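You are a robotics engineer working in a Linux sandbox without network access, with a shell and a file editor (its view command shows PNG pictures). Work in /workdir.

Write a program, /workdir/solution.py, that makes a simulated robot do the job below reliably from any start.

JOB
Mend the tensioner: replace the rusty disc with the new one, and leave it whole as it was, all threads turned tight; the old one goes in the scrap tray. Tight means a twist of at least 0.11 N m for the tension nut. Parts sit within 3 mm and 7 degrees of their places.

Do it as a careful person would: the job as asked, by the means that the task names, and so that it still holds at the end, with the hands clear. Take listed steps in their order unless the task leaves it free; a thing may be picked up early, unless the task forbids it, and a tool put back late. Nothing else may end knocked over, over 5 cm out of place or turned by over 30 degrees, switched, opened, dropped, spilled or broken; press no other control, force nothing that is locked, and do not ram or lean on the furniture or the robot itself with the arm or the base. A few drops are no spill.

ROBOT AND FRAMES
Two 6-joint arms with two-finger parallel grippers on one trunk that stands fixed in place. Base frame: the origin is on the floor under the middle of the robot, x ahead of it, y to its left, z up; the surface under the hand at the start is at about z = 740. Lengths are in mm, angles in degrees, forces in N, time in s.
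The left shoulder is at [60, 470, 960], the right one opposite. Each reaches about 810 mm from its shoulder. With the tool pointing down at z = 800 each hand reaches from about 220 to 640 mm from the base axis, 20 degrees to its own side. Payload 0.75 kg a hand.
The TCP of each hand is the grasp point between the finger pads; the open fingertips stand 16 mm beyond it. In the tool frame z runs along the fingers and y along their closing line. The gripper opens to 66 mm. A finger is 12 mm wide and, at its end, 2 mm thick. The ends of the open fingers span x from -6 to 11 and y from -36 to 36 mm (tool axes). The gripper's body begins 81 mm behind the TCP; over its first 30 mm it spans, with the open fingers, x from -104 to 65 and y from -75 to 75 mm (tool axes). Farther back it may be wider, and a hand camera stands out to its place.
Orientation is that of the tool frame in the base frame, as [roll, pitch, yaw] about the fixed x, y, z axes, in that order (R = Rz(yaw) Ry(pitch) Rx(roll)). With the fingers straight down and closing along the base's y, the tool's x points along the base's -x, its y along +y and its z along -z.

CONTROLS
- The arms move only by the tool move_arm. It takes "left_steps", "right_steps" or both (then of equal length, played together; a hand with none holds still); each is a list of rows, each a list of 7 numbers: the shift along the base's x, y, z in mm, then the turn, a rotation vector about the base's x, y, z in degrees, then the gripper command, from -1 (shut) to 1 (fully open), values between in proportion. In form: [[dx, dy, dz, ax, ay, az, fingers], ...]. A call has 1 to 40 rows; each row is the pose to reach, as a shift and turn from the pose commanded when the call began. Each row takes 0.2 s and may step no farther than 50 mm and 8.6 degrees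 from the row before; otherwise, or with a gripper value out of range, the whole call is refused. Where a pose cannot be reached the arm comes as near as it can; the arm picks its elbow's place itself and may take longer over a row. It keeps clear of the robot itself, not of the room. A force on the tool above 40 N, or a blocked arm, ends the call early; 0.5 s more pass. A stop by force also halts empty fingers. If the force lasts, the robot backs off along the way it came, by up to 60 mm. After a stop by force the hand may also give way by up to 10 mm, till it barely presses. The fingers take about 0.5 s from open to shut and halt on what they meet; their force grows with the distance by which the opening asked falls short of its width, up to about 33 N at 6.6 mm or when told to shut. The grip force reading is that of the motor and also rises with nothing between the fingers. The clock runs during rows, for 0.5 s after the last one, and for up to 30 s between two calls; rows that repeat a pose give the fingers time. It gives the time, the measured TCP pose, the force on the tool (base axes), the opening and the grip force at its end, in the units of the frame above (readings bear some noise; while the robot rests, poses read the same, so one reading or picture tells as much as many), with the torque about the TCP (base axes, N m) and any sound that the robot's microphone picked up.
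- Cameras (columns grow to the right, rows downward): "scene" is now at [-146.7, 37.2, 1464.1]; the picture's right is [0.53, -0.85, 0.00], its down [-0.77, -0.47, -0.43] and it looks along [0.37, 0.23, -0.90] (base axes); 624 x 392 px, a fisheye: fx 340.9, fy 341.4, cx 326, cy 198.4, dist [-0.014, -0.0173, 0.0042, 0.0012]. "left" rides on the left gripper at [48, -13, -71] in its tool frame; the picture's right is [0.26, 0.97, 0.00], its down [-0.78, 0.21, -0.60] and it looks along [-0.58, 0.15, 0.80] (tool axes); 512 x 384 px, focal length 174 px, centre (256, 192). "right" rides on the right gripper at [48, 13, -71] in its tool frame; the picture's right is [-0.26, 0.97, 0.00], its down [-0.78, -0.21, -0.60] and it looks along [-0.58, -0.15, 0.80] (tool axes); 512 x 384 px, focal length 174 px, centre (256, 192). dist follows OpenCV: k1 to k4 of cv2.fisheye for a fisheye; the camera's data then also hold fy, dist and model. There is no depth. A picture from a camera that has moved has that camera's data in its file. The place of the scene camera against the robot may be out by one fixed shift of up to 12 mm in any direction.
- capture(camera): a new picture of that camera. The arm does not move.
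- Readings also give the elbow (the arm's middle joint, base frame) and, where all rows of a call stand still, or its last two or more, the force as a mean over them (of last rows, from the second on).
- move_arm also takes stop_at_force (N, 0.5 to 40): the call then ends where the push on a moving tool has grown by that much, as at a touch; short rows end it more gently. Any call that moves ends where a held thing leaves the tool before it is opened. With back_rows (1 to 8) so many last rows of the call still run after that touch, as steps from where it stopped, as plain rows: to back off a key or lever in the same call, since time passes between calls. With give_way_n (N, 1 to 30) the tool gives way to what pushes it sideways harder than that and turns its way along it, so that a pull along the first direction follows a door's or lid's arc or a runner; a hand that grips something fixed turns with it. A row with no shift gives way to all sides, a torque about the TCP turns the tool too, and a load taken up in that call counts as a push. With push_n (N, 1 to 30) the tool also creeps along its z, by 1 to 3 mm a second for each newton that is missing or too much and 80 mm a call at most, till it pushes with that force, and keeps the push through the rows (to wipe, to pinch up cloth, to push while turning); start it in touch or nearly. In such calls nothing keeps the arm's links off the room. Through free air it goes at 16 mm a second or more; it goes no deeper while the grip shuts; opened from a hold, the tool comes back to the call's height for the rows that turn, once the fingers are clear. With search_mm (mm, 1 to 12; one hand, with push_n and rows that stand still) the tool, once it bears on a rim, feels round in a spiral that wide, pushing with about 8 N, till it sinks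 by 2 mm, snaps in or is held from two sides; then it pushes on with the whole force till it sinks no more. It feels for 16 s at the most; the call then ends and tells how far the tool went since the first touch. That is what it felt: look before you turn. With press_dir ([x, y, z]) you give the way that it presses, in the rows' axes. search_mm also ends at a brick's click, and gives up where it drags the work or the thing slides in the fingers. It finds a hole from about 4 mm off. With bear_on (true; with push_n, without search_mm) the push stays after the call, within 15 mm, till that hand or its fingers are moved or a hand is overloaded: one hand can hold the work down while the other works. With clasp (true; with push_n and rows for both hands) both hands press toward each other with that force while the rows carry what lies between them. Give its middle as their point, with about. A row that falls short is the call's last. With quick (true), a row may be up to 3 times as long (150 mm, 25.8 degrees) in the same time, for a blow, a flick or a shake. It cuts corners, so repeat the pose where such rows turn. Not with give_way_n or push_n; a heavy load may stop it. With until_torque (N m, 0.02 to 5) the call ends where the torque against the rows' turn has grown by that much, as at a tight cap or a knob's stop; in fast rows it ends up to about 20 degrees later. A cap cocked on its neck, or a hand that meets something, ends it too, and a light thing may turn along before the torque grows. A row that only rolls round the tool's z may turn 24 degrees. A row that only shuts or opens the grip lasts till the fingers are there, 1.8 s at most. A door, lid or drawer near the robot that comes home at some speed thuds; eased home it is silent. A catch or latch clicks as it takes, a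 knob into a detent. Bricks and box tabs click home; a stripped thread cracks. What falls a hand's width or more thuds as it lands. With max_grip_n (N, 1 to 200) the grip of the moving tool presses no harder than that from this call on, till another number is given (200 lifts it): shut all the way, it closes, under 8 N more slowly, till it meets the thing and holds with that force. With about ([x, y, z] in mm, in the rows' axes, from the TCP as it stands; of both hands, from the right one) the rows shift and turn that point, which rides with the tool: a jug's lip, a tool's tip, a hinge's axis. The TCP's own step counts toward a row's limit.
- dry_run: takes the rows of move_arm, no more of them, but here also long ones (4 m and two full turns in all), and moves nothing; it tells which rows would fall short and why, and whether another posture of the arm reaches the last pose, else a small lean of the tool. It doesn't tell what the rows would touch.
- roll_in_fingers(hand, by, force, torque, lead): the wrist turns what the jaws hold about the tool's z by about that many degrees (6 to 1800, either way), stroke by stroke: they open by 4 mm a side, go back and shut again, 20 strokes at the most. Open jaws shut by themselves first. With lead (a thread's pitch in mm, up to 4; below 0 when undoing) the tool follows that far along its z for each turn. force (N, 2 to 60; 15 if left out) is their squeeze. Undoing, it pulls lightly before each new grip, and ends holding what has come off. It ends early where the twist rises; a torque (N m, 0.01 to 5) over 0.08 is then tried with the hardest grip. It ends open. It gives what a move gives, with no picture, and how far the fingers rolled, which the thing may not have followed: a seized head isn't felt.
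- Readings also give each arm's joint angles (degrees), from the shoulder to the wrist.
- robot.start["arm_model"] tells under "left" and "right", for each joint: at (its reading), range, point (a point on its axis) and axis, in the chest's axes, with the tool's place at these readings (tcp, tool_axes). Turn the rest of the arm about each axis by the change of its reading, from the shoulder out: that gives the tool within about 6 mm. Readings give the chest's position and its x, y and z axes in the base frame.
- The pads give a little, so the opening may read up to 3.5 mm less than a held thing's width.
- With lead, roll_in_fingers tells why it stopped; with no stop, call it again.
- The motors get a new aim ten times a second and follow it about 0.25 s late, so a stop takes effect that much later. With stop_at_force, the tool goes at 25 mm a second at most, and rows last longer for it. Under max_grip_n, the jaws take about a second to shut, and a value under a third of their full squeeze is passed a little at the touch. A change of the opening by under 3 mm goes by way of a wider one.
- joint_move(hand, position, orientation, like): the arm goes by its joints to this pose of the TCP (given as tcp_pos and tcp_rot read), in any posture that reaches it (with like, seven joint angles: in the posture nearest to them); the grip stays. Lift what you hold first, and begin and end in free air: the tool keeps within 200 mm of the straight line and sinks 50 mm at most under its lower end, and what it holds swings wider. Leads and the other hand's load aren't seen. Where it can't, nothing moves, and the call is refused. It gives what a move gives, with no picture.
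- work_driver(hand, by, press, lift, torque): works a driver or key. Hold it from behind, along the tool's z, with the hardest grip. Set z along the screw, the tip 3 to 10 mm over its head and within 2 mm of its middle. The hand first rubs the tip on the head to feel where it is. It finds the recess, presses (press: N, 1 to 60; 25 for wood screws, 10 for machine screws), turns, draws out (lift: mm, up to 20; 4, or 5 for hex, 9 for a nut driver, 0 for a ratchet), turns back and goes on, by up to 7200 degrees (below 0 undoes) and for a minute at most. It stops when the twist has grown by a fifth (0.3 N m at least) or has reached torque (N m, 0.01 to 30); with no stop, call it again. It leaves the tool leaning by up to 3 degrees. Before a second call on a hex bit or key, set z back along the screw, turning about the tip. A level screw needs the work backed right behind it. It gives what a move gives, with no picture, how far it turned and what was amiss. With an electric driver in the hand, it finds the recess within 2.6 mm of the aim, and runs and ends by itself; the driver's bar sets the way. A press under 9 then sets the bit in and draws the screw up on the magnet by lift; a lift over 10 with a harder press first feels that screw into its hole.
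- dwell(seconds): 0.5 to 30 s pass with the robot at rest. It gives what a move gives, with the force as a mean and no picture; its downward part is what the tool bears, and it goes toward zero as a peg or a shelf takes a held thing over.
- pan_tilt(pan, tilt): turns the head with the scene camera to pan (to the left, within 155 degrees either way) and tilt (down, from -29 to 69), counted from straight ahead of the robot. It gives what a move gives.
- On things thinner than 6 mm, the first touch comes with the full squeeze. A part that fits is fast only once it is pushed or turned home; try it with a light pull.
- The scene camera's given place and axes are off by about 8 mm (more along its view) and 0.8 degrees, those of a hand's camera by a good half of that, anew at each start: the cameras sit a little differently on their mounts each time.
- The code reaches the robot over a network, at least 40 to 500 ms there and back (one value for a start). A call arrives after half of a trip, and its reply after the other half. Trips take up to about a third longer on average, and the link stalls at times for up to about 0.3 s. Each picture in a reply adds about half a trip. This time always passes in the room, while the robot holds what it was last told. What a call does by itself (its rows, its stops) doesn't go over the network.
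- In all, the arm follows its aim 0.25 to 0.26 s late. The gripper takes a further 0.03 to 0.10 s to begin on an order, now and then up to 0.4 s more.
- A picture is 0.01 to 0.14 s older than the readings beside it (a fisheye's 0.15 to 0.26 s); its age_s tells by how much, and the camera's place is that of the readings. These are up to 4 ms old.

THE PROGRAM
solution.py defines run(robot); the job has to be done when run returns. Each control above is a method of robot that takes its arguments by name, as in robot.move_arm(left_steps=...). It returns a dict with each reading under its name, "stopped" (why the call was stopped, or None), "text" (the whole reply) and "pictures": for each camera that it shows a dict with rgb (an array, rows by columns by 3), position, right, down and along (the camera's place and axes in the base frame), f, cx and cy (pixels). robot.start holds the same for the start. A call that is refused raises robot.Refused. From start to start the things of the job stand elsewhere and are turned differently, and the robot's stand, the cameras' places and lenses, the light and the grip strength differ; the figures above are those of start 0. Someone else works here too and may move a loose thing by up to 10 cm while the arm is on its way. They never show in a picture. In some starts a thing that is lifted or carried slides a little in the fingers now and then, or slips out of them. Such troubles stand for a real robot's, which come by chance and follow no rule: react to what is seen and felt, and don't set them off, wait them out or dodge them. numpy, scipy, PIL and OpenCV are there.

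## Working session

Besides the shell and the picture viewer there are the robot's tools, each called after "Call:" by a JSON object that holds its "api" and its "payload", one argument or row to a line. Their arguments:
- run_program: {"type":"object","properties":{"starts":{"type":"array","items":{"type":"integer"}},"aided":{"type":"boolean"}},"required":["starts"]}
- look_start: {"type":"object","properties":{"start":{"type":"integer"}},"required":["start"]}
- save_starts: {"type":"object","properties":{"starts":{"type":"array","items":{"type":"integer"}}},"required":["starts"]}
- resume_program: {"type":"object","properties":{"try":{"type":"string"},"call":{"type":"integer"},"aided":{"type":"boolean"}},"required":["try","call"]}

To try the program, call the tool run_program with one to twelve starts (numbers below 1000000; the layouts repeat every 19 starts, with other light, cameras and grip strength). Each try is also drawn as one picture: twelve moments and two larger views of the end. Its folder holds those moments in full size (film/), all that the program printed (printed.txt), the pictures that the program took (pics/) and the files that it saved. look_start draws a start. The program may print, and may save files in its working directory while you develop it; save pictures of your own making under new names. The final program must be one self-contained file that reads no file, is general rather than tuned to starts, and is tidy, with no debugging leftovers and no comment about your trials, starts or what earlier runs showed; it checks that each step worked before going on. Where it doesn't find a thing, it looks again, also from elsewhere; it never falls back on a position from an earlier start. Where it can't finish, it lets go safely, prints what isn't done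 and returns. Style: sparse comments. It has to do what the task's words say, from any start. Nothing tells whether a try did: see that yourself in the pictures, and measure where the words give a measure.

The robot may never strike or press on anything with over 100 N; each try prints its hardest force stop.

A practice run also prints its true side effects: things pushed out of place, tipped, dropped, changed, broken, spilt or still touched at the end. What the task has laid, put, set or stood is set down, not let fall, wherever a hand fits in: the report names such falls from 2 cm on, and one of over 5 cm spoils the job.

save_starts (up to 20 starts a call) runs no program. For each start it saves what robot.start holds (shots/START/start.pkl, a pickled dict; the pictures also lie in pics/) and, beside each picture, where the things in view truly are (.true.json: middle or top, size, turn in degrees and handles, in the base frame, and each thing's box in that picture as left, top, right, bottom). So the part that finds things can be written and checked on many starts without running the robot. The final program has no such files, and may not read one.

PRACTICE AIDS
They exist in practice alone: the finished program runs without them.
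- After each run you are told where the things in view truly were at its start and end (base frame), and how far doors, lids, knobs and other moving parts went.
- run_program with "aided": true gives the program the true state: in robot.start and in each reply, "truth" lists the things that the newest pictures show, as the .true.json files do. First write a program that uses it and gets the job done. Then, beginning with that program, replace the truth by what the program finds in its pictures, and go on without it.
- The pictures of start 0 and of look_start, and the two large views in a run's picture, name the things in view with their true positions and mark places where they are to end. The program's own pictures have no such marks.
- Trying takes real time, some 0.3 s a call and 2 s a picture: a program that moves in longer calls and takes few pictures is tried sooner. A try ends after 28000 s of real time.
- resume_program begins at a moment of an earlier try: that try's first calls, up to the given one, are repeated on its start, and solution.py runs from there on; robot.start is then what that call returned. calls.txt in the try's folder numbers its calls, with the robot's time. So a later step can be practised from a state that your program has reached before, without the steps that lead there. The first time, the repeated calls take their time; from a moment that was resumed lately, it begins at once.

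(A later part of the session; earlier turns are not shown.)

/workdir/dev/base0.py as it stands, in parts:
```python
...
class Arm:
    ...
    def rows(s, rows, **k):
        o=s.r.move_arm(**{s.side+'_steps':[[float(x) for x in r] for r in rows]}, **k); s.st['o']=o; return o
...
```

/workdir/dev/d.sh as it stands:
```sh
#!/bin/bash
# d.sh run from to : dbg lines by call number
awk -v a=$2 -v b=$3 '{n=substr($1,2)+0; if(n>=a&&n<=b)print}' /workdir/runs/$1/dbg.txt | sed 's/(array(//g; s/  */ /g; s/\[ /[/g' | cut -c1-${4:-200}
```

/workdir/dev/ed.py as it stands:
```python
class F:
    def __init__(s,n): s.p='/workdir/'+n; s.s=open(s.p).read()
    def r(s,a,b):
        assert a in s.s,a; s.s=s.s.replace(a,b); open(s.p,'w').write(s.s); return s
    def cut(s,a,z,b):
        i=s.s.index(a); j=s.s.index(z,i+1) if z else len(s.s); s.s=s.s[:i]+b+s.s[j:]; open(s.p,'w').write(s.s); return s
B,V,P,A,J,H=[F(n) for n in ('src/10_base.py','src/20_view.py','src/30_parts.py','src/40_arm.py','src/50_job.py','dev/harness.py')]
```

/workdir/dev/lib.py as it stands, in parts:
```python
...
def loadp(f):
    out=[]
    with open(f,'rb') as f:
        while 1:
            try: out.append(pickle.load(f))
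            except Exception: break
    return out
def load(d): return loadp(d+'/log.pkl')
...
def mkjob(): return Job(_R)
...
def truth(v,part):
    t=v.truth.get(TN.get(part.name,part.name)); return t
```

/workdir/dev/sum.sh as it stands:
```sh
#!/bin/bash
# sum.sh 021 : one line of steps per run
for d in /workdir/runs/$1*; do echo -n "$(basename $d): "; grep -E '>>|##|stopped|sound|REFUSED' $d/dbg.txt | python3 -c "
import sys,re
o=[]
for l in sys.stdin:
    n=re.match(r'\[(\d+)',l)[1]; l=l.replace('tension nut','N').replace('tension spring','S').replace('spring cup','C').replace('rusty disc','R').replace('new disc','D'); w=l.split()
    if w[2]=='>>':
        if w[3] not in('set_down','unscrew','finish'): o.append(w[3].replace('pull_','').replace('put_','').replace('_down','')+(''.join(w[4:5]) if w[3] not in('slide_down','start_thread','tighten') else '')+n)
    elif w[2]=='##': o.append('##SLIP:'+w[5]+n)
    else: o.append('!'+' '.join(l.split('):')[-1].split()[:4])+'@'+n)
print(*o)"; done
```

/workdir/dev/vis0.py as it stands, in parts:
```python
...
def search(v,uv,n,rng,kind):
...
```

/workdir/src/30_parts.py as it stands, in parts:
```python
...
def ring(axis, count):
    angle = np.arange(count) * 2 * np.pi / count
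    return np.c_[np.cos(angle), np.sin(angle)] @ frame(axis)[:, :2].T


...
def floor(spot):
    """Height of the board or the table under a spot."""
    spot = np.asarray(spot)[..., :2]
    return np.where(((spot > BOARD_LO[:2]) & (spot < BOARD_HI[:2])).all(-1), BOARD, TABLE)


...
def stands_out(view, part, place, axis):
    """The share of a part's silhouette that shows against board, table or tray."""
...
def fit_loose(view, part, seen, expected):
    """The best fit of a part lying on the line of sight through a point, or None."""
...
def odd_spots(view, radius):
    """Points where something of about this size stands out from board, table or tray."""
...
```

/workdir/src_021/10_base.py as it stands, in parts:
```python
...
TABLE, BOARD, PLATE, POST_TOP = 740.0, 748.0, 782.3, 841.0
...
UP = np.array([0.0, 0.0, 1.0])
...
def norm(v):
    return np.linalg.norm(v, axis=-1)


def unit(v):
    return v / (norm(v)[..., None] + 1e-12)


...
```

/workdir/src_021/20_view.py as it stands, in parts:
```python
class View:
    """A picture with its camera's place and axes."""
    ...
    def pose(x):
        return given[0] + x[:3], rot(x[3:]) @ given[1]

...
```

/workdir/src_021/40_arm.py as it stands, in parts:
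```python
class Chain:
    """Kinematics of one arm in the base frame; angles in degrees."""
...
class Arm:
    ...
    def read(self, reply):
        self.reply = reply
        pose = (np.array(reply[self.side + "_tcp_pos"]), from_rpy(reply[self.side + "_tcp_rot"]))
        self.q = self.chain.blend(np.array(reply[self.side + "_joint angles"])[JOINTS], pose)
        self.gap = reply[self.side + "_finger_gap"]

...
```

```bash
cd /workdir && cat > /tmp/e.py <<'X'
exec(open('/workdir/dev/ed.py').read())
P.r('''            sliver = abs(unit(eye - place) @ axis) < 0.25 and part.height <= part.radius
''','''            sliver = abs(unit(eye - place) @ axis) < 0.25 and part.height <= part.radius
            needed = 1 if expected else 1.65 if sliver else 1.45
''')
P.r("stands_out(view, part, place, axis) > (1 - share if expected else 0.97 if sliver else 0.8)):","share + stands_out(view, part, place, axis) > needed):")
X
python3 /tmp/e.py; export OMP_NUM_THREADS=1 OPENBLAS_NUM_THREADS=1; time (python3 dev/tsearch.py 0 | tail -20 & python3 dev/tsearch.py 1 | tail -20; wait); python3 -c "
import pickle
s=pickle.load(open('/workdir/shots/0/start.pkl','rb'))
for k in ('left','right'): print(k,s['arm_model'][k]['range'],s['arm_model'][k]['at'])
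"; dev/sum.sh 021
```

```text
33 views 0 false {('tension nut', False): (12, 12), ('new disc', False): (4, 4), ('new disc', True): (2, 3), ('tension spring', False): (4, 4)}
39 views 0 false {('new disc', True): (8, 13), ('new disc', False): (6, 6), ('tension nut', False): (8, 8), ('tension spring', False): (6, 6)}
left [[-175.0, 175.0], [-104.0, 70.0], [0.0, 0.0], [2.0, 178.0], [-175.0, 175.0], [-105.0, 126.0], [-175.0, 175.0]] [59.8, 10.49, 0.0, 74.6, 0.04, 95.61, 59.67]
right [[-175.0, 175.0], [-104.0, 70.0], [0.0, 0.0], [2.0, 178.0], [-175.0, 175.0], [-105.0, 126.0], [-175.0, 175.0]] [52.17, 18.21, 0.0, 74.15, 0.1, 88.37, 52.09]
021_start0: offN9 parkN64 offS73 parkS83 offC94 parkC103 offR114 scrapR124 pickD131 parkD151 pickD158 parkD173 pickD180 parkD189 pickD196 parkD203 pickD210 parkD218 pickD227 parkD239 pickD246 parkD255 pickD264 onD277 slide285 pickC292 onC302 slide309 pickS316 onS332 slide341 pickN346 onN354 start_thread362 tighten366 snug399 snug425 snug455
021_start1: offN9 parkN61 offS68 parkS77 offC86 parkC95 offR104 scrapR113 pickD120 onD131 slide137 pickC143 onC153 slide165 pickS171 onS179 parkS181 pickS188 onS199 slide204 pickN209 onN217 start_thread224 tighten228 snug263 snug288 snug313
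021_start11: offN9 parkN69 offS78 parkS87 offC95 parkC104 offR111 scrapR122 pickD129 onD137 slide147 pickC154 onC162 slide172 pickS178 onS194 slide200 pickN205 onN214 start_thread222 tighten226 snug256 snug281 snug309
021_start13: offN9 parkN64 offS73 parkS81 offC88 parkC97 offR104 scrapR116 parkR116 pickR123 scrapR137 pickD144 onD154 slide160 pickC166 onC190 slide202 pickS208 onS224 slide237 pickN243 onN252 start_thread257 tighten261 snug307 snug334 snug367
021_start15: offN9 parkN67 offS74 parkS82 offC90 parkC99 offR106 scrapR115 pickD122 locateD125 pickD131 locateD134 pickD182 locateD187 pickD217 locateD220 pickD268 locateD273 pickD303 locateD306 pickD338 locateD341 !the force on the@360 pickD373 locateD376
021_start17: offN9 parkN121 offS130 parkS140 offC147 ##SLIP:pull_off160 locateC163 offC165 parkC175 offR182 scrapR194 pickD203 pickD210 parkD218 pickD227 onD239 slide247 pickC254 onC264 slide271 pickS276 onS304 slide311 pickN315 onN325 start_thread338 tighten342 snug429 snug446 snug463 snug478 snug504 snug522
021_start18: offN9 parkN62 offS71 parkS79 offC86 parkC94 offR101 scrapR110 pickD118 onD128 slide136 pickC142 onC150 slide162 pickS168 onS177 slide189 pickN194 pickN197 onN206 start_thread212 tighten216 snug250 snug276 snug303
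021_start28: offN9 ##SLIP:unscrew65 locateN68 offN70 parkN109 offS118 parkS126 offC133 parkC141 offR148 scrapR161 pickD168 parkD176 pickD185 onD198 slide205 pickC214 onC223 slide235 pickS241 onS249 slide255 pickN260 onN269 start_thread282 tighten286 snug360 snug378 snug397 snug415
021_start3: offN9 parkN80 offS89 parkS99 offC106 parkC116 offR123 scrapR132 parkR132 pickR141 scrapR155 parkR157 pickR172 scrapR180 pickD187 onD198 slide208 pickC214 onC225 parkC253 pickC262 onC272 slide286 pickS291 onS302 slide309 pickN314 onN323 start_thread329 tighten333 snug398 snug426 snug461
021_start5: offN9 parkN102 offS111 parkS127 offC134 parkC144 offR151 scrapR163 pickD170 onD178 slide190 pickC197 onC213 slide227 pickS232 onS243 slide255 pickN260 onN268 start_thread280 !the force on the@283 tighten287 snug335 snug367 snug393
021_start7: offN9 parkN73 offS82 parkS90 offC97 parkC110 offR117 scrapR129 pickD136 locateD143 !the force on the@144 !the force on the@166 pickD177 locateD183 !the force on the@184 !the force on the@208 pickD219 locateD225 !the force on the@248 pickD259 locateD266 ![266 602s] REFUSED move_arm@266 ![266 602s] REFUSED move_arm@266
021_start8: offN9 parkN63 offS72 parkS83 offC92 parkC101 offR110 scrapR121 pickD128 locateD135 pickD173 locateD178 pickD210 locateD215 pickD247 locateD252 pickD284 locateD289 pickD341 parkD350 pickD359 parkD379 pickD386 onD398 slide404 pickC413 onC427 slide434 pickS440 onS467 slide480 pickN488 onN498 start_thread509 tighten513 snug550 snug577 snug604
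real	1m52.829s
user	3m26.990s
sys	0m1.890s
```

```bash
cd /workdir && cat > /tmp/t.py <<'X'
exec(open('/workdir/dev/lib.py').read())
job=mkjob(); p=job.disc
for d,names,x in loadp('/workdir/dev/set.pkl'):
    v=View.__new__(View); v.__dict__.update(x); v.rgb=v.rgb.astype(np.float32)
    if v.pose[0][2]<950 or p.name not in names: continue
    t=truth(v,p)
    if not np.ptp(np.r_[floor(t[0]+(p.radius+1)*ring(UP,8)),BOARD])>0: continue
    sp=[s for s in odd_spots(v,p.radius) if norm(s-t[0])<20]
    fs=[fit_loose(v,p,s,True) for s in sp]
    print(d,v.n,t[0],[ (round(norm(s-t[0])),f and (round(float(f[2]),2),round(float(stands_out(v,p,*f[:2])),2))) for s,f in zip(sp,fs)])
X
python3 /tmp/t.py; dev/d.sh 021_start7 259 266 260
```

```text
021_start0 135 [-52. 184. 753.] []
021_start15 7 [ 73. 107. 752.] [(3, (0.78, 1.0))]
021_start15 9 [ 73. 107. 752.] [(3, (0.9, 1.0))]
021_start15 12 [ 73. 107. 752.] [(3, (0.85, 0.97))]
021_start15 345 [131.  85. 745.] [(11, (0.9, 0.97))]
021_start17 207 [ -6. 183. 753.] [(3, (0.74, 0.94))]
021_start18 7 [-70. 182. 753.] [(4, (0.75, 1.0))]
021_start7 147 [ 80.  57. 750.] [(5, (0.93, 0.97))]
021_start8 132 [ 67. 196. 751.] [(4, (0.93, 0.89))]
021_start8 145 [ 67. 196. 751.] []
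021_start8 153 [ 67. 196. 751.] []
021_start8 155 [ 67. 196. 751.] []
021_start8 161 [ 67. 196. 751.] [(7, (0.79, 0.94))]
021_start8 171 [ 67. 196. 751.] []
021_start8 188 [ 67. 196. 751.] []
021_start8 270 [ 67. 196. 751.] [(5, (0.72, 0.81))]
[259 575s] look right 155/55 tcp [-36.67 -9.45 919.71] shift [-0.26 -0.75 0.09] tilt [-0.78 -0.72] gap 46.6 block [-7.03 -8.92 3.44] [-7., -9., 795.]), -86.0, 0)
[259 575s] == see rusty disc True err [1.4 -1.9 -2.3] tilt 0/0 0.76
[259 575s] == see tension nut True err [-0.8 0.8 -0.8] tilt 0/0 0.83
[259 575s] == see new disc True err [4.1 2.5 -4.8] tilt 17/19 0.88
[259 575s] == tray [2.08 -137.14 90.63] [0., -135., 759.]), -90.0, 0)
[259 575s] >> pick new disc
[260 578s] ! move_arm None ['stops so far: 5, the hardest at 40 N']
[260 578s] mv r 3 tcp [-35.6 -8.6 945.8] err [1.1 0.8 -0.5] dq [0. -0.41 -4.34 -0. 4.76 0.02] miss [-0.11 0.38 -0.58 0.17 0.2 -0.18] F [8.8, 13.7, 4.8] g 46.6
[261 580s] ! joint_move None ['stops so far: 5, the hardest at 40 N']
[262 581s] ! move_arm None ['stops so far: 5, the hardest at 40 N']
[263 588s] ! move_arm None ['left hand out of reach, approached as far as the arm can: row 36 (row 36: joint 6 at its end (1 is at the shoulder); short by 10.0 mm and 6.0 degrees)', 'stops so far: 5, the hardest at 40 N']
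[264 597s] ! move_arm None ['stops so far: 5, the hardest at 40 N']
[265 602s] ! move_arm None ['left hand out of reach, approached as far as the arm can: row 22 (row 22: joint 6 at its end (1 is at the shoulder); short by 4.0 mm and 5.0 degrees)', 'stops so far: 5, the hardest at 40 N']
[265 602s] mv l 102 tcp [71.8 100.7 783.4] err [-10.4 38.5 -6.6] dq [27.98 74.61 -70.03 7.74 -5.87 -131.77] miss [-2.31 1.94 -2.04 0.17 10.9 -12.54] F [-27.4, 24.1, 3.2] g 47.9
[266 602s] look left 54/0 tcp [74.03 100.95 783.2 ] shift [2.26 0.29 -0.18] tilt [-12.14 1.09] gap 47.9 block [-6.83 -10.04 3.66] [-7., -9., 795.]), -86.0, 0)
[266 602s] == see new disc False [80., 57., 750.]), -163.0, 19) 0.32
[266 602s] == see new disc False [80., 57., 750.]), -163.0, 19) 0.06
[266 602s] == tray [2.08 -137.14 90.63] [0., -135., 759.]), -90.0, 0)
[266 602s] >> locate new disc
[266 602s] REFUSED move_arm row 1 steps farther than a row can; nothing moved
[266 602s] >> finish
[266 602s] REFUSED move_arm row 1 steps farther than a row can; nothing moved
```

```bash
cd /workdir && cat > /tmp/t.py <<'X'
exec(open('/workdir/dev/lib.py').read())
L=load('runs/021_start7')
for i in (262,263,264,265):
    print(i,L[i][0],'\n'.join(l for l in L[i][2]['text'].split('\n') if not l.startswith(('right','chest','head'))))
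ch=Chain(L[0][2]['arm_model']['left'],np.round(L[0][2]['chest position']))
print(np.array(L[265][1]['left_steps'])[-4:])
print(ch.points,ch.axes,ch.tool)
X
python3 /tmp/t.py
```

```text
262 move_arm time: 580.6
left_tcp_pos: [330.8, 399.2, 1023.1]
left_tcp_rot: [-179.2, -1.2, 135.1]
left_force: [-8.5, 2.1, -7.1]
left_moment: [-0.02, 0.03, 0.03]
left_finger_gap: 47.9
left_gripper_force: 0.1
left_joint angles: [14.6, -13.5, 0.0, 111.7, 0.1, 83.2, -30.4]
left_elbow: [50.7, 476.5, 1266.1]
left joints allow a turn about the tool's z of: [140.0, -200.0]
stops so far: 5, the hardest at 40 N
263 move_arm time: 588.4
left_tcp_pos: [457.9, 95.9, 1020.0]
left_tcp_rot: [173.4, -4.1, -46.8]
left_force: [10.5, -9.2, 7.7]
left_moment: [0.29, 0.27, -0.08]
left_finger_gap: 47.9
left_gripper_force: 0.1
left_joint angles: [40.7, 41.2, 0.0, 35.0, 7.2, 100.3, 175.0]
left_elbow: [246.5, 313.5, 1144.6]
left hand out of reach, approached as far as the arm can: row 36 (row 36: joint 6 at its end (1 is at the shoulder); short by 10.0 mm and 6.0 degrees)
left joints allow a turn about the tool's z of: [350.0, 0.0]
stops so far: 5, the hardest at 40 N
264 move_arm time: 597.0
left_tcp_pos: [458.9, 90.5, 859.6]
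left_tcp_rot: [-177.9, 19.7, 88.4]
left_force: [-17.2, 11.5, -0.3]
left_moment: [-0.1, -0.37, 0.1]
left_finger_gap: 47.9
left_gripper_force: 0.1
left_joint angles: [37.4, 38.8, 0.0, 72.4, 19.7, 60.2, -63.2]
left_elbow: [246.7, 328.2, 1157.7]
left joints allow a turn about the tool's z of: [110.0, -230.0]
stops so far: 5, the hardest at 40 N
265 move_arm time: 601.9
left_tcp_pos: [461.5, 93.8, 782.8]
left_tcp_rot: [173.1, 11.7, -34.6]
left_force: [-27.4, 24.1, 3.2]
left_moment: [-0.31, -0.32, 0.2]
left_finger_gap: 47.9
left_gripper_force: 0.0
left_joint angles: [40.3, 63.1, 0.0, 39.6, 8.0, 88.2, -174.7]
left_elbow: [282.4, 276.8, 1044.5]
left hand out of reach, approached as far as the arm can: row 22 (row 22: joint 6 at its end (1 is at the shoulder); short by 4.0 mm and 5.0 degrees)
left joints allow a turn about the tool's z of: [0.0, -350.0]
stops so far: 5, the hardest at 40 N
[[  -0.1     2.89  -80.05   -4.4   -15.58 -125.99    0.45]
 [   0.07    3.11  -83.85   -4.93  -16.25 -131.72    0.45]
 [   0.07    3.11  -83.85   -4.93  -16.25 -131.72    0.45]
 [   1.35    0.07  -70.94   -4.46  -17.75 -131.6     0.45]]
[[  60.   470.   912. ]
 [  60.   470.   960. ]
 [ 152.3  350.9 1226.1]
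 [ 274.8  192.8 1221.2]
 [ 336.1  113.8 1218.7]
 [ 335.2  114.9 1114. ]] [[ 0.    0.   -1.  ]
 [ 0.79  0.61  0.  ]
 [ 0.79  0.61  0.  ]
 [-0.61  0.79  0.02]
 [ 0.79  0.61 -0.  ]
 [ 0.01 -0.01  1.  ]] (array([ 334.4,  115.8, 1019. ]), array([[-1.  ,  0.  , -0.01],
       [ 0.  ,  1.  ,  0.01],
       [ 0.01,  0.01, -1.  ]]))
```

```bash
cd /workdir && grep -l "out of reach" runs/02*/dbg.txt; cat > /tmp/t.py <<'X'
exec(open('/workdir/dev/lib.py').read())
for d in sorted(glob.glob('runs/021*')):
    L=load(d); rows=[]
    for i,(n,k,o) in enumerate(L):
        if n=='move_arm':
            s='left' if 'left_steps' in k else 'right'
            rows.append((o[s+'_joint angles'][3],norm(o[s+'_force'])))
            if o['stopped']: print(d,i,o['stopped'][:60],o[s+'_joint angles'],o[s+'_force'],len(k[s+'_steps']))
    r=np.array(rows); print(d,'min elbow',r[:,0].min(),[ (a,round(r[(r[:,0]>=a)&(r[:,0]<a+5),1].max(initial=0))) for a in range(30,70,5)])
X
python3 /tmp/t.py
```

```text
runs/021_start7/dbg.txt
runs/021_start0 min elbow 35.3 [(30, 0), (35, 21), (40, 31), (45, 22), (50, 0), (55, 7), (60, 25), (65, 20)]
runs/021_start1 min elbow 36.2 [(30, 0), (35, 29), (40, 26), (45, 31), (50, 24), (55, 0), (60, 11), (65, 8)]
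runs/021_start11 min elbow 35.1 [(30, 0), (35, 27), (40, 32), (45, 29), (50, 16), (55, 0), (60, 0), (65, 14)]
runs/021_start13 min elbow 36.2 [(30, 0), (35, 22), (40, 23), (45, 23), (50, 26), (55, 28), (60, 14), (65, 0)]
runs/021_start15 360 stopped in row 27 (right hand): the force on the tool passed [67.6, 50.7, 0.0, 36.5, -0.6, 73.4, -22.3] [-4.6, -12.3, -3.4] 28
runs/021_start15 min elbow 35.1 [(30, 0), (35, 29), (40, 28), (45, 19), (50, 0), (55, 19), (60, 17), (65, 16)]
runs/021_start17 min elbow 27.1 [(30, 37), (35, 35), (40, 35), (45, 29), (50, 15), (55, 15), (60, 18), (65, 11)]
runs/021_start18 min elbow 35.3 [(30, 0), (35, 22), (40, 19), (45, 0), (50, 0), (55, 0), (60, 0), (65, 15)]
runs/021_start28 min elbow 36.8 [(30, 0), (35, 27), (40, 32), (45, 27), (50, 23), (55, 12), (60, 20), (65, 0)]
runs/021_start3 min elbow 36.5 [(30, 0), (35, 24), (40, 33), (45, 34), (50, 21), (55, 18), (60, 18), (65, 0)]
runs/021_start5 283 stopped in row 7 (left hand): the force on the tool passed i [41.6, 51.4, 0.0, 47.0, -0.9, 81.0, -134.4] [1.4, -0.7, 0.4] 7
runs/021_start5 min elbow 36.5 [(30, 0), (35, 28), (40, 39), (45, 39), (50, 21), (55, 0), (60, 4), (65, 8)]
runs/021_start7 144 stopped in row 19 (left hand): the force on the tool passed  [41.8, 48.6, 0.0, 36.6, 8.1, 88.5, 17.8] [-14.2, 13.2, -5.5] 19
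runs/021_start7 166 stopped in row 3 (left hand): the force on the tool passed i [61.8, 51.2, 0.0, 35.9, 0.9, 75.9, -25.2] [4.1, -6.2, 2.4] 24
runs/021_start7 184 stopped in row 16 (left hand): the force on the tool passed  [44.8, 51.4, 0.0, 35.8, 0.7, 87.9, 42.8] [7.8, -6.9, 5.1] 19
runs/021_start7 208 stopped in row 3 (left hand): the force on the tool passed i [61.7, 51.2, 0.0, 36.1, 1.1, 75.9, -25.1] [6.5, -11.3, 3.7] 24
runs/021_start7 248 stopped in row 4 (left hand): the force on the tool passed i [61.6, 50.4, 0.0, 36.3, 1.2, 76.1, -25.2] [7.6, -12.4, 3.7] 24
runs/021_start7 min elbow 32.0 [(30, 15), (35, 37), (40, 37), (45, 25), (50, 25), (55, 26), (60, 20), (65, 13)]
runs/021_start8 min elbow 34.6 [(30, 30), (35, 25), (40, 31), (45, 30), (50, 27), (55, 20), (60, 13), (65, 0)]
```

```bash
cd /workdir; dev/d.sh 021_start17 149 160 220 | grep -v '!' | head -20; echo; dev/d.sh 021_start3 225 253 200 | grep -v '!' | cut -c1-150 | head -50
```

```text
[149 270s] mv r 16 tcp [-1.2 -2.5 870.8] err [-2.9 -0.5 0.2] dq [-10.97 3.7 -20.32 0.05 16.56 -0.56] miss [0.12 -0.99 1.86 0.11 -0.92 0.01] F [-12.5, -10.7, -2.2] g 38.5
[150 270s] look right 124/47 tcp [-1.87 -3.54 870.6 ] shift [-0.66 -1.08 -0.17] tilt [4.73 4.67] gap 38.5 block [0.66 -3.25 4.48] [0., -3., 795.]), -86.0, 0)
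[150 270s] == on_post spring cup True err [0.7 -0.3 -0.2] tilt 0/0 [0., -3., 814.]), -87.0, 0) 0.00
[151 272s] mv r 3 tcp [-0.6 -2.3 825.3] err [-2.3 -0. -2.1] dq [-0.11 3.06 2.43 -0.09 -5.65 0.05] miss [0.2 -0.01 0.4 -0.17 -0.01 0.08] F [-10.7, -10.1, -3.7] g 38.5
[152 274s] mv r 1 tcp [0.9 -0.9 830. ] err [-0.7 1.4 2.6] dq [-0.14 -0.19 0. 0. -0.35 0. ] miss [0.15 -0.3 0.09 -0.01 -0.06 0.3 ] F [-8.9, -7.2, -1.4] g 38.5
[153 275s] mv r 1 tcp [1.5 -0.5 827. ] err [-0.1 1.8 -0.3] dq [-0.15 0.25 0. 0. -0.02 0. ] miss [0.13 0.05 0.01 -0.01 -0.37 -0.01] F [13.9, 12.1, 0.5] g 38.5
[154 276s] mv r 1 tcp [1.6 -1.2 827.3] err [0. 1.1 0.4] dq [-0.13 0. 0. 0. 0.33 0. ] miss [0.08 -0.01 -0.04 -0. -0.17 0.18] F [14.4, 13.7, 0.5] g 38.5
[155 278s] mv r 1 tcp [0.5 -2.1 824.7] err [-1.1 0.2 -2.5] dq [-0.08 0. 0. 0. 0.23 0. ] miss [0.08 -0.03 0.53 0.01 -0.47 -0.1 ] F [-7.5, -6.5, -2.5] g 38.5
[156 279s] mv r 1 tcp [1. -2.4 824. ] err [-0.6 -0.1 -3.4] dq [-0.09 -0.25 0. 0. -0.02 0. ] miss [0.03 0.22 0.22 -0. -0.29 -0.08] F [1.0, 1.4, -2.6] g 38.5
[157 281s] mv r 1 tcp [1.6 -2. 825.2] err [0. 0.3 -2.2] dq [-0.03 -0.33 0. 0. 0.08 0. ] miss [0.02 0.28 -0.13 -0. -0.09 -0. ] F [0.1, 1.1, -3.0] g 38.5
[158 282s] mv r 1 tcp [2.5 -1. 831.7] err [0.9 1.3 4.3] dq [-0.02 -0.22 0. 0. 0.21 0. ] miss [0.03 0.07 -0.97 0. 0.74 0. ] F [-11.7, -10.6, -1.3] g 38.5
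[159 284s] mv r 1 tcp [1.2 -2.5 823.4] err [-0.5 -0.2 -4. ] dq [-0.03 0.41 0. 0. 0.16 0. ] miss [0.01 0.42 -0.08 0.01 -0.05 -0.01] F [14.6, 15.0, -1.5] g 38.5
[160 285s] ## SLIP in pull_off spring cup check_grip gap 32.3 [[-1., -3., 814.]), -87.0, 0)]

[225 458s] look left 34/0 tcp [5.2 107.57 791.48] shift [0.37 0.08 0.06] tilt [2.14 -1.13] gap 24.5 block [-1.18 1.67 -0.35] [-1., 2., 795.]), -91.0, 
[225 458s] == in_hand spring cup [3.8 0.22 13.5 ] off 1.7 err [0.5 1.3 -1.2] tilt 2/0 0.91
[225 458s] >> put_on spring cup
[226 463s] mv l 16 tcp [3. -1.6 878.6] err [2.5 -0.4 9.2] dq [7.09 13.3 -41.27 1.02 27.92 -20.36] miss [-0.16 -0.78 -0.22 -0.05 0.07 0.1 ] F [-13.6, 2
[227 463s] look left 111/36 tcp [1.83 -1.83 880.59] shift [-1.16 -0.26 1.97] tilt [2.02 -2.55] gap 24.5 block [-1.34 1.36 -0.45] [-1., 2., 795.]), -91
[227 463s] == in_hand spring cup [4.11 0.07 12.25] off 0.2 err [-1. 0. 1.1] tilt 1/1 0.66
[228 465s] mv l 1 tcp [0.7 -1.6 862.7] err [0.1 0.1 -0.5] dq [0.02 1.56 0.31 0.21 -0.81 -0.5 ] miss [-0.04 0.1 -0.11 0.08 0.08 0.16] F [-9.5, 15.5, -4
[229 467s] mv l 1 tcp [1.6 -2.3 860.5] err [0.9 -0.6 -0.2] dq [0.01 0.2 0. 0. -0.11 0. ] miss [-0.04 -0.04 0.13 -0.01 -0.42 0.01] F [6.1, -11.1, 0.7] 
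[230 468s] mv l 1 tcp [1. -1.4 858.7] err [0.3 0.3 -1.7] dq [0.04 0. 0. 0. 0.3 0. ] miss [-0.04 -0.03 0.38 -0. -0.39 0. ] F [-9.7, 15.7, -4.4] g 24.5
[231 470s] mv l 1 tcp [0.5 -2.1 860.3] err [-0.2 -0.4 -0.4] dq [0.04 -0.2 0. 0. 0.08 0. ] miss [-0.03 -0.07 0.22 0.2 -0.29 -0. ] F [0.5, -2.0, -0.7] g
[232 472s] mv l 1 tcp [0.8 -2. 861.1] err [0.1 -0.3 0.8] dq [-0.04 0. 0. 0. 0.08 0. ] miss [0.02 -0.01 -0.14 -0.01 0.08 -0.01] F [-11.9, 18.2, -3.6] g
[233 474s] mv l 5 tcp [1.9 -3.4 860. ] err [1.2 -1.8 5.3] dq [-0.01 0.13 0.98 0. -1.11 -0.02] miss [0. -0.29 -0.45 -0.01 0.05 0.01] F [-5.9, 10.4, -1.
[234 476s] mv l 5 tcp [1.6 -2.3 859.6] err [1. -0.8 5.8] dq [-0. -0.54 2.25 0. -1.71 -0.01] miss [-0.02 -0.81 0.46 -0.05 -0.48 0.04] F [-4.3, 6.0, 1.0
[235 478s] mv l 3 tcp [1.7 -2.2 868.6] err [1. -0.5 0.4] dq [0.11 1.39 -4.39 -0.2 4.67 -0.17] miss [-0.05 0.17 -0.41 -0.03 0.09 0.13] F [7.3, -12.7, 2
[236 478s] look left 106/32 tcp [1. -2.67 868.82] shift [-0.68 -0.5 0.24] tilt [1.51 -1.96] gap 24.5 block [-1.37 1.08 -0.19] [-1., 2., 795.]), -91.0,
[236 478s] == in_hand spring cup [4.4 0.13 11.9 ] off 3.0 err [-1.1 -0.4 0.7] tilt 3/3 0.63
[237 480s] mv l 1 tcp [1.5 -1.8 863. ] err [1. 0. 0.] dq [0.04 -2.51 6.02 -0.1 -5.46 -0.11] miss [-0.05 -0.19 0.37 -0.1 -0.51 0.09] F [11.2, -18.4, 2.
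[238 482s] mv l 1 tcp [0.3 -1.4 860.1] err [-0.1 0.4 -0.4] dq [0.09 0.25 0. 0. 0.04 0. ] miss [0.02 -0.02 0.12 -0.08 -0.01 0.11] F [7.1, -11.9, 0.7] g
[239 484s] mv l 1 tcp [0.2 -1.3 858.7] err [-0.2 0.6 -1.4] dq [0.01 0. 0. 0. -0.12 0. ] miss [-0.05 -0.02 0.3 0.09 -0.19 -0.01] F [-5.8, 10.0, -3.3] g
[240 485s] mv l 1 tcp [0.5 -1.6 860. ] err [0.1 0.3 -0.5] dq [0.01 -0.18 0. 0. -0.07 0. ] miss [-0.02 0.07 -0.03 -0. 0.06 -0. ] F [-4.0, 5.3, -2.3] g 
[241 488s] mv l 4 tcp [0.8 -2.3 858.1] err [0.4 -0.4 3.6] dq [0.02 0.32 0.44 -0. -0.76 0.03] miss [-0.02 -0.39 0.06 0.04 -0.04 0.1 ] F [9.6, -15.2, 5.
[242 490s] mv l 4 tcp [0.6 -1.8 857.2] err [0.2 0. 3.7] dq [0. 0.03 0.84 -0. -0.86 0.01] miss [-0.01 -0.23 -0.27 -0.04 0.43 0.01] F [3.8, -6.1, 1.6] g
[243 492s] mv l 4 tcp [1.2 -2.7 871.8] err [0.8 -0.8 3.8] dq [-0.01 0.16 -2.41 0.1 2.83 -0.33] miss [0.01 -0.05 -0.63 -0.08 0.43 0.23] F [4.5, -8.7, 1
[244 492s] look left 107/34 tcp [1.04 -2.79 872.18] shift [-0.2 -0.1 0.4] tilt [2.94 -3.74] gap 24.5 block [-1.38 1.4 -0.33] [-1., 2., 795.]), -91.0, 
[244 492s] == in_hand spring cup [4.74 -0. 11.31] off 7.9 err [-2.1 0.4 1.5] tilt 5/4 0.66
[245 494s] mv l 1 tcp [2.6 -1.5 860.1] err [1. 0.1 -2.6] dq [-0.21 -2.95 7.67 0.27 -7.79 -0.49] miss [-0.1 0.19 0.14 0.06 -0.41 -0.03] F [-0.4, 0.7, -
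[246 496s] mv l 1 tcp [1.1 -1.9 863.2] err [-0.5 -0.3 0.5] dq [0.08 -0.26 0. 0. 0.27 0. ] miss [0.06 -0.11 0.11 -0.01 -0.08 0.17] F [-0.9, 0.7, -2.1] 
[247 498s] mv l 1 tcp [1.8 -0.9 860.8] err [0.1 0.7 0.7] dq [-0.06 0.3 0. 0. -0.17 0. ] miss [-0.04 -0.13 0.12 -0.02 0.06 -0.05] F [-7.1, 12.9, -3.5] 
[248 499s] mv l 1 tcp [2.3 -1.3 862.5] err [0.6 0.3 1.6] dq [0.05 0. 0. 0. -0.14 0. ] miss [-0.07 0. -0.32 -0.01 0.37 -0.01] F [-6.8, 12.7, -3.8] g 24
[249 501s] mv l 1 tcp [1.9 -1.7 860.7] err [0.2 -0.1 0.6] dq [0.07 0.23 0. 0. -0.09 0. ] miss [0.01 0.04 -0.18 -0.07 0.16 0.1 ] F [-5.3, 10.6, -1.5] g
[250 503s] mv l 5 tcp [3. -3.3 860.5] err [1.4 -1.7 6.3] dq [0.01 0.31 0.69 -0. -1. 0.02] miss [0.02 -0.4 -0.42 -0.11 0.11 0.16] F [5.8, -8.1, 2.7] g 
[251 506s] mv l 6 tcp [2.7 -2.3 860. ] err [1.1 -0.8 6.9] dq [0.02 -0.22 1.84 -0.01 -1.62 0.03] miss [-0.04 -0.64 -0.05 -0.01 0.03 -0.02] F [4.6, -7.4
[252 508s] mv l 3 tcp [0.6 -1.6 867. ] err [0.2 -0.4 -0.6] dq [0.07 0.15 -1.9 0.17 3.01 -0.28] miss [-0.01 0.24 -0.35 0.04 0.2 -0.12] F [6.8, -12.6, 0
[253 508s] look left 103/32 tcp [0.9 -1.5 866.18] shift [0.25 0.07 -0.85] tilt [4.41 -6.29] gap 24.5 block [-1.22 1.34 -0.06] [-1., 2., 795.]), -91.0,
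[253 508s] == in_hand spring cup [4.89 0.05 11.08] off 8.5 err [-1.9 0.3 1.5] tilt 3/3 0.63
[253 508s] >> park spring cup
```

```bash
cd /workdir && cat > /tmp/t.py <<'X'
import re,glob,sys
for d in sorted(glob.glob('/workdir/runs/'+sys.argv[1]+'*')):
    L=open(d+'/dbg.txt').read().split('\n'); last=None; cur=None
    for l in L:
        m=re.search(r'== in_hand (.*?) \[(.*?)\] off (\S+) (?:err \[(.*?)\] tilt (\S+)|no truth) (\S+)',l)
        if m:
            h=[float(x) for x in m[2].split()]; s='(%.1f,%.1f o%s s%s)'%(h[0],h[2],m[3],m[6][1:])
            if cur is not None: cur.append(s)
            last=s
        if '>> put_on' in l: cur=[d[-7:],l.split()[-1],last,'|']
        elif '>>' in l and cur: print(*cur,l.split()[3]); cur=None
X
python3 /tmp/t.py 021 | sort -k2,2
```

```text
_start0 cup (1.9,12.2 o0.6 s.88) | (2.1,11.6 o3.0 s.51) slide_down
_start1 cup (3.4,12.8 o0.8 s.88) | (3.2,13.2 o3.0 s.63) slide_down
_start3 cup (3.8,13.5 o1.7 s.91) | (4.1,12.2 o0.2 s.66) (4.4,11.9 o3.0 s.63) (4.7,11.3 o7.9 s.66) (4.9,11.1 o8.5 s.63) park
_start3 cup (4.2,13.5 o0.2 s.78) | (4.3,12.9 o0.4 s.69) slide_down
_start5 cup (4.4,13.8 o2.1 s.85) | (4.2,13.6 o0.4 s.73) slide_down
_start8 cup (1.9,12.0 o0.5 s.98) | (1.6,12.9 o1.4 s.60) slide_down
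start11 cup (2.5,14.0 o1.7 s.75) | (2.6,13.3 o0.8 s.73) slide_down
start13 cup (5.1,13.3 o0.6 s.93) | (5.0,13.5 o1.4 s.58) slide_down
start17 cup (2.1,11.1 o0.6 s.92) | (2.0,11.4 o0.8 s.81) slide_down
start18 cup (3.0,13.7 o3.2 s.96) | (3.1,12.9 o3.3 s.53) slide_down
start28 cup (2.6,12.1 o0.7 s.98) | (2.5,12.4 o1.0 s.79) slide_down
_start0 disc (0.9,13.1 o0.2 s.92) | (1.1,12.9 o1.1 s.72) slide_down
_start1 disc (2.1,11.9 o0.7 s.73) | (1.9,12.1 o0.6 s.61) slide_down
_start3 disc (4.2,13.8 o0.3 s.91) | (4.5,13.5 o0.6 s.80) slide_down
_start5 disc (2.3,12.2 o0.8 s.96) | (2.4,12.2 o1.3 s.75) slide_down
_start8 disc (1.6,13.0 o0.2 s.98) | (1.5,13.2 o1.5 s.57) slide_down
start11 disc (2.7,12.9 o1.2 s.83) | (2.7,13.6 o0.8 s.66) slide_down
start13 disc (3.7,13.0 o0.2 s.89) | (4.1,12.4 o1.6 s.67) slide_down
start17 disc (2.1,12.7 o0.6 s.89) | (2.7,12.1 o2.4 s.85) slide_down
start18 disc (2.1,13.7 o1.1 s.85) | (2.4,13.4 o0.4 s.72) slide_down
start28 disc (3.5,12.3 o0.2 s.71) | (3.8,12.1 o1.3 s.78) slide_down
_start0 nut (-0.3,7.7 o0.5 s.93) | (-0.5,7.9 o0.6 s.68) start_thread
_start1 nut (-0.2,9.9 o0.3 s.98) | (-0.4,10.4 o0.6 s.71) start_thread
_start3 nut (0.5,8.8 o0.5 s.94) | (0.6,8.9 o0.7 s.73) start_thread
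_start5 nut (0.9,8.2 o0.5 s.92) | (0.6,8.6 o1.1 s.76) start_thread
_start8 nut (-0.2,8.9 o0.4 s.89) | (0.2,8.8 o2.1 s.69) start_thread
start11 nut (1.1,9.5 o0.5 s.89) | (1.0,10.0 o1.3 s.78) start_thread
start13 nut (2.1,8.1 o0.5 s.71) | (2.1,8.3 o1.0 s.71) start_thread
start17 nut (0.2,9.3 o1.0 s.00) | (-0.2,10.1 o0.8 s.80) start_thread
start18 nut (0.7,9.5 o0.3 s.94) | (0.6,10.1 o1.3 s.74) start_thread
start28 nut (0.2,10.2 o0.4 s.98) | (0.3,10.3 o0.5 s.76) start_thread
_start0 spring (1.9,14.1 o1.1 s.69) | (1.9,14.3 o0.8 s.40) slide_down
_start1 spring (3.0,14.1 o0.4 s.62) | (0.8,17.7 o15.7 s.40) park
_start1 spring (4.0,13.3 o0.3 s.73) | (4.0,13.3 o0.3 s.33) slide_down
_start3 spring (4.0,15.2 o1.5 s.76) | (4.5,14.5 o2.2 s.51) slide_down
_start5 spring (3.9,13.5 o1.1 s.69) | (3.7,14.4 o1.0 s.44) slide_down
_start8 spring (2.5,13.3 o1.3 s.53) | (2.5,13.3 o1.3 s.24) slide_down
start11 spring (4.0,12.4 o1.3 s.73) | (4.6,12.9 o4.8 s.44) slide_down
start13 spring (4.6,13.3 o1.2 s.69) | (4.2,14.3 o0.5 s.49) slide_down
start17 spring (0.7,12.1 o1.0 s.76) | (-0.3,14.3 o1.8 s.58) slide_down
start18 spring (4.5,13.1 o1.2 s.53) | (4.7,13.9 o2.5 s.40) slide_down
start28 spring (2.6,13.4 o0.9 s.69) | (2.7,14.1 o2.4 s.49) slide_down
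```

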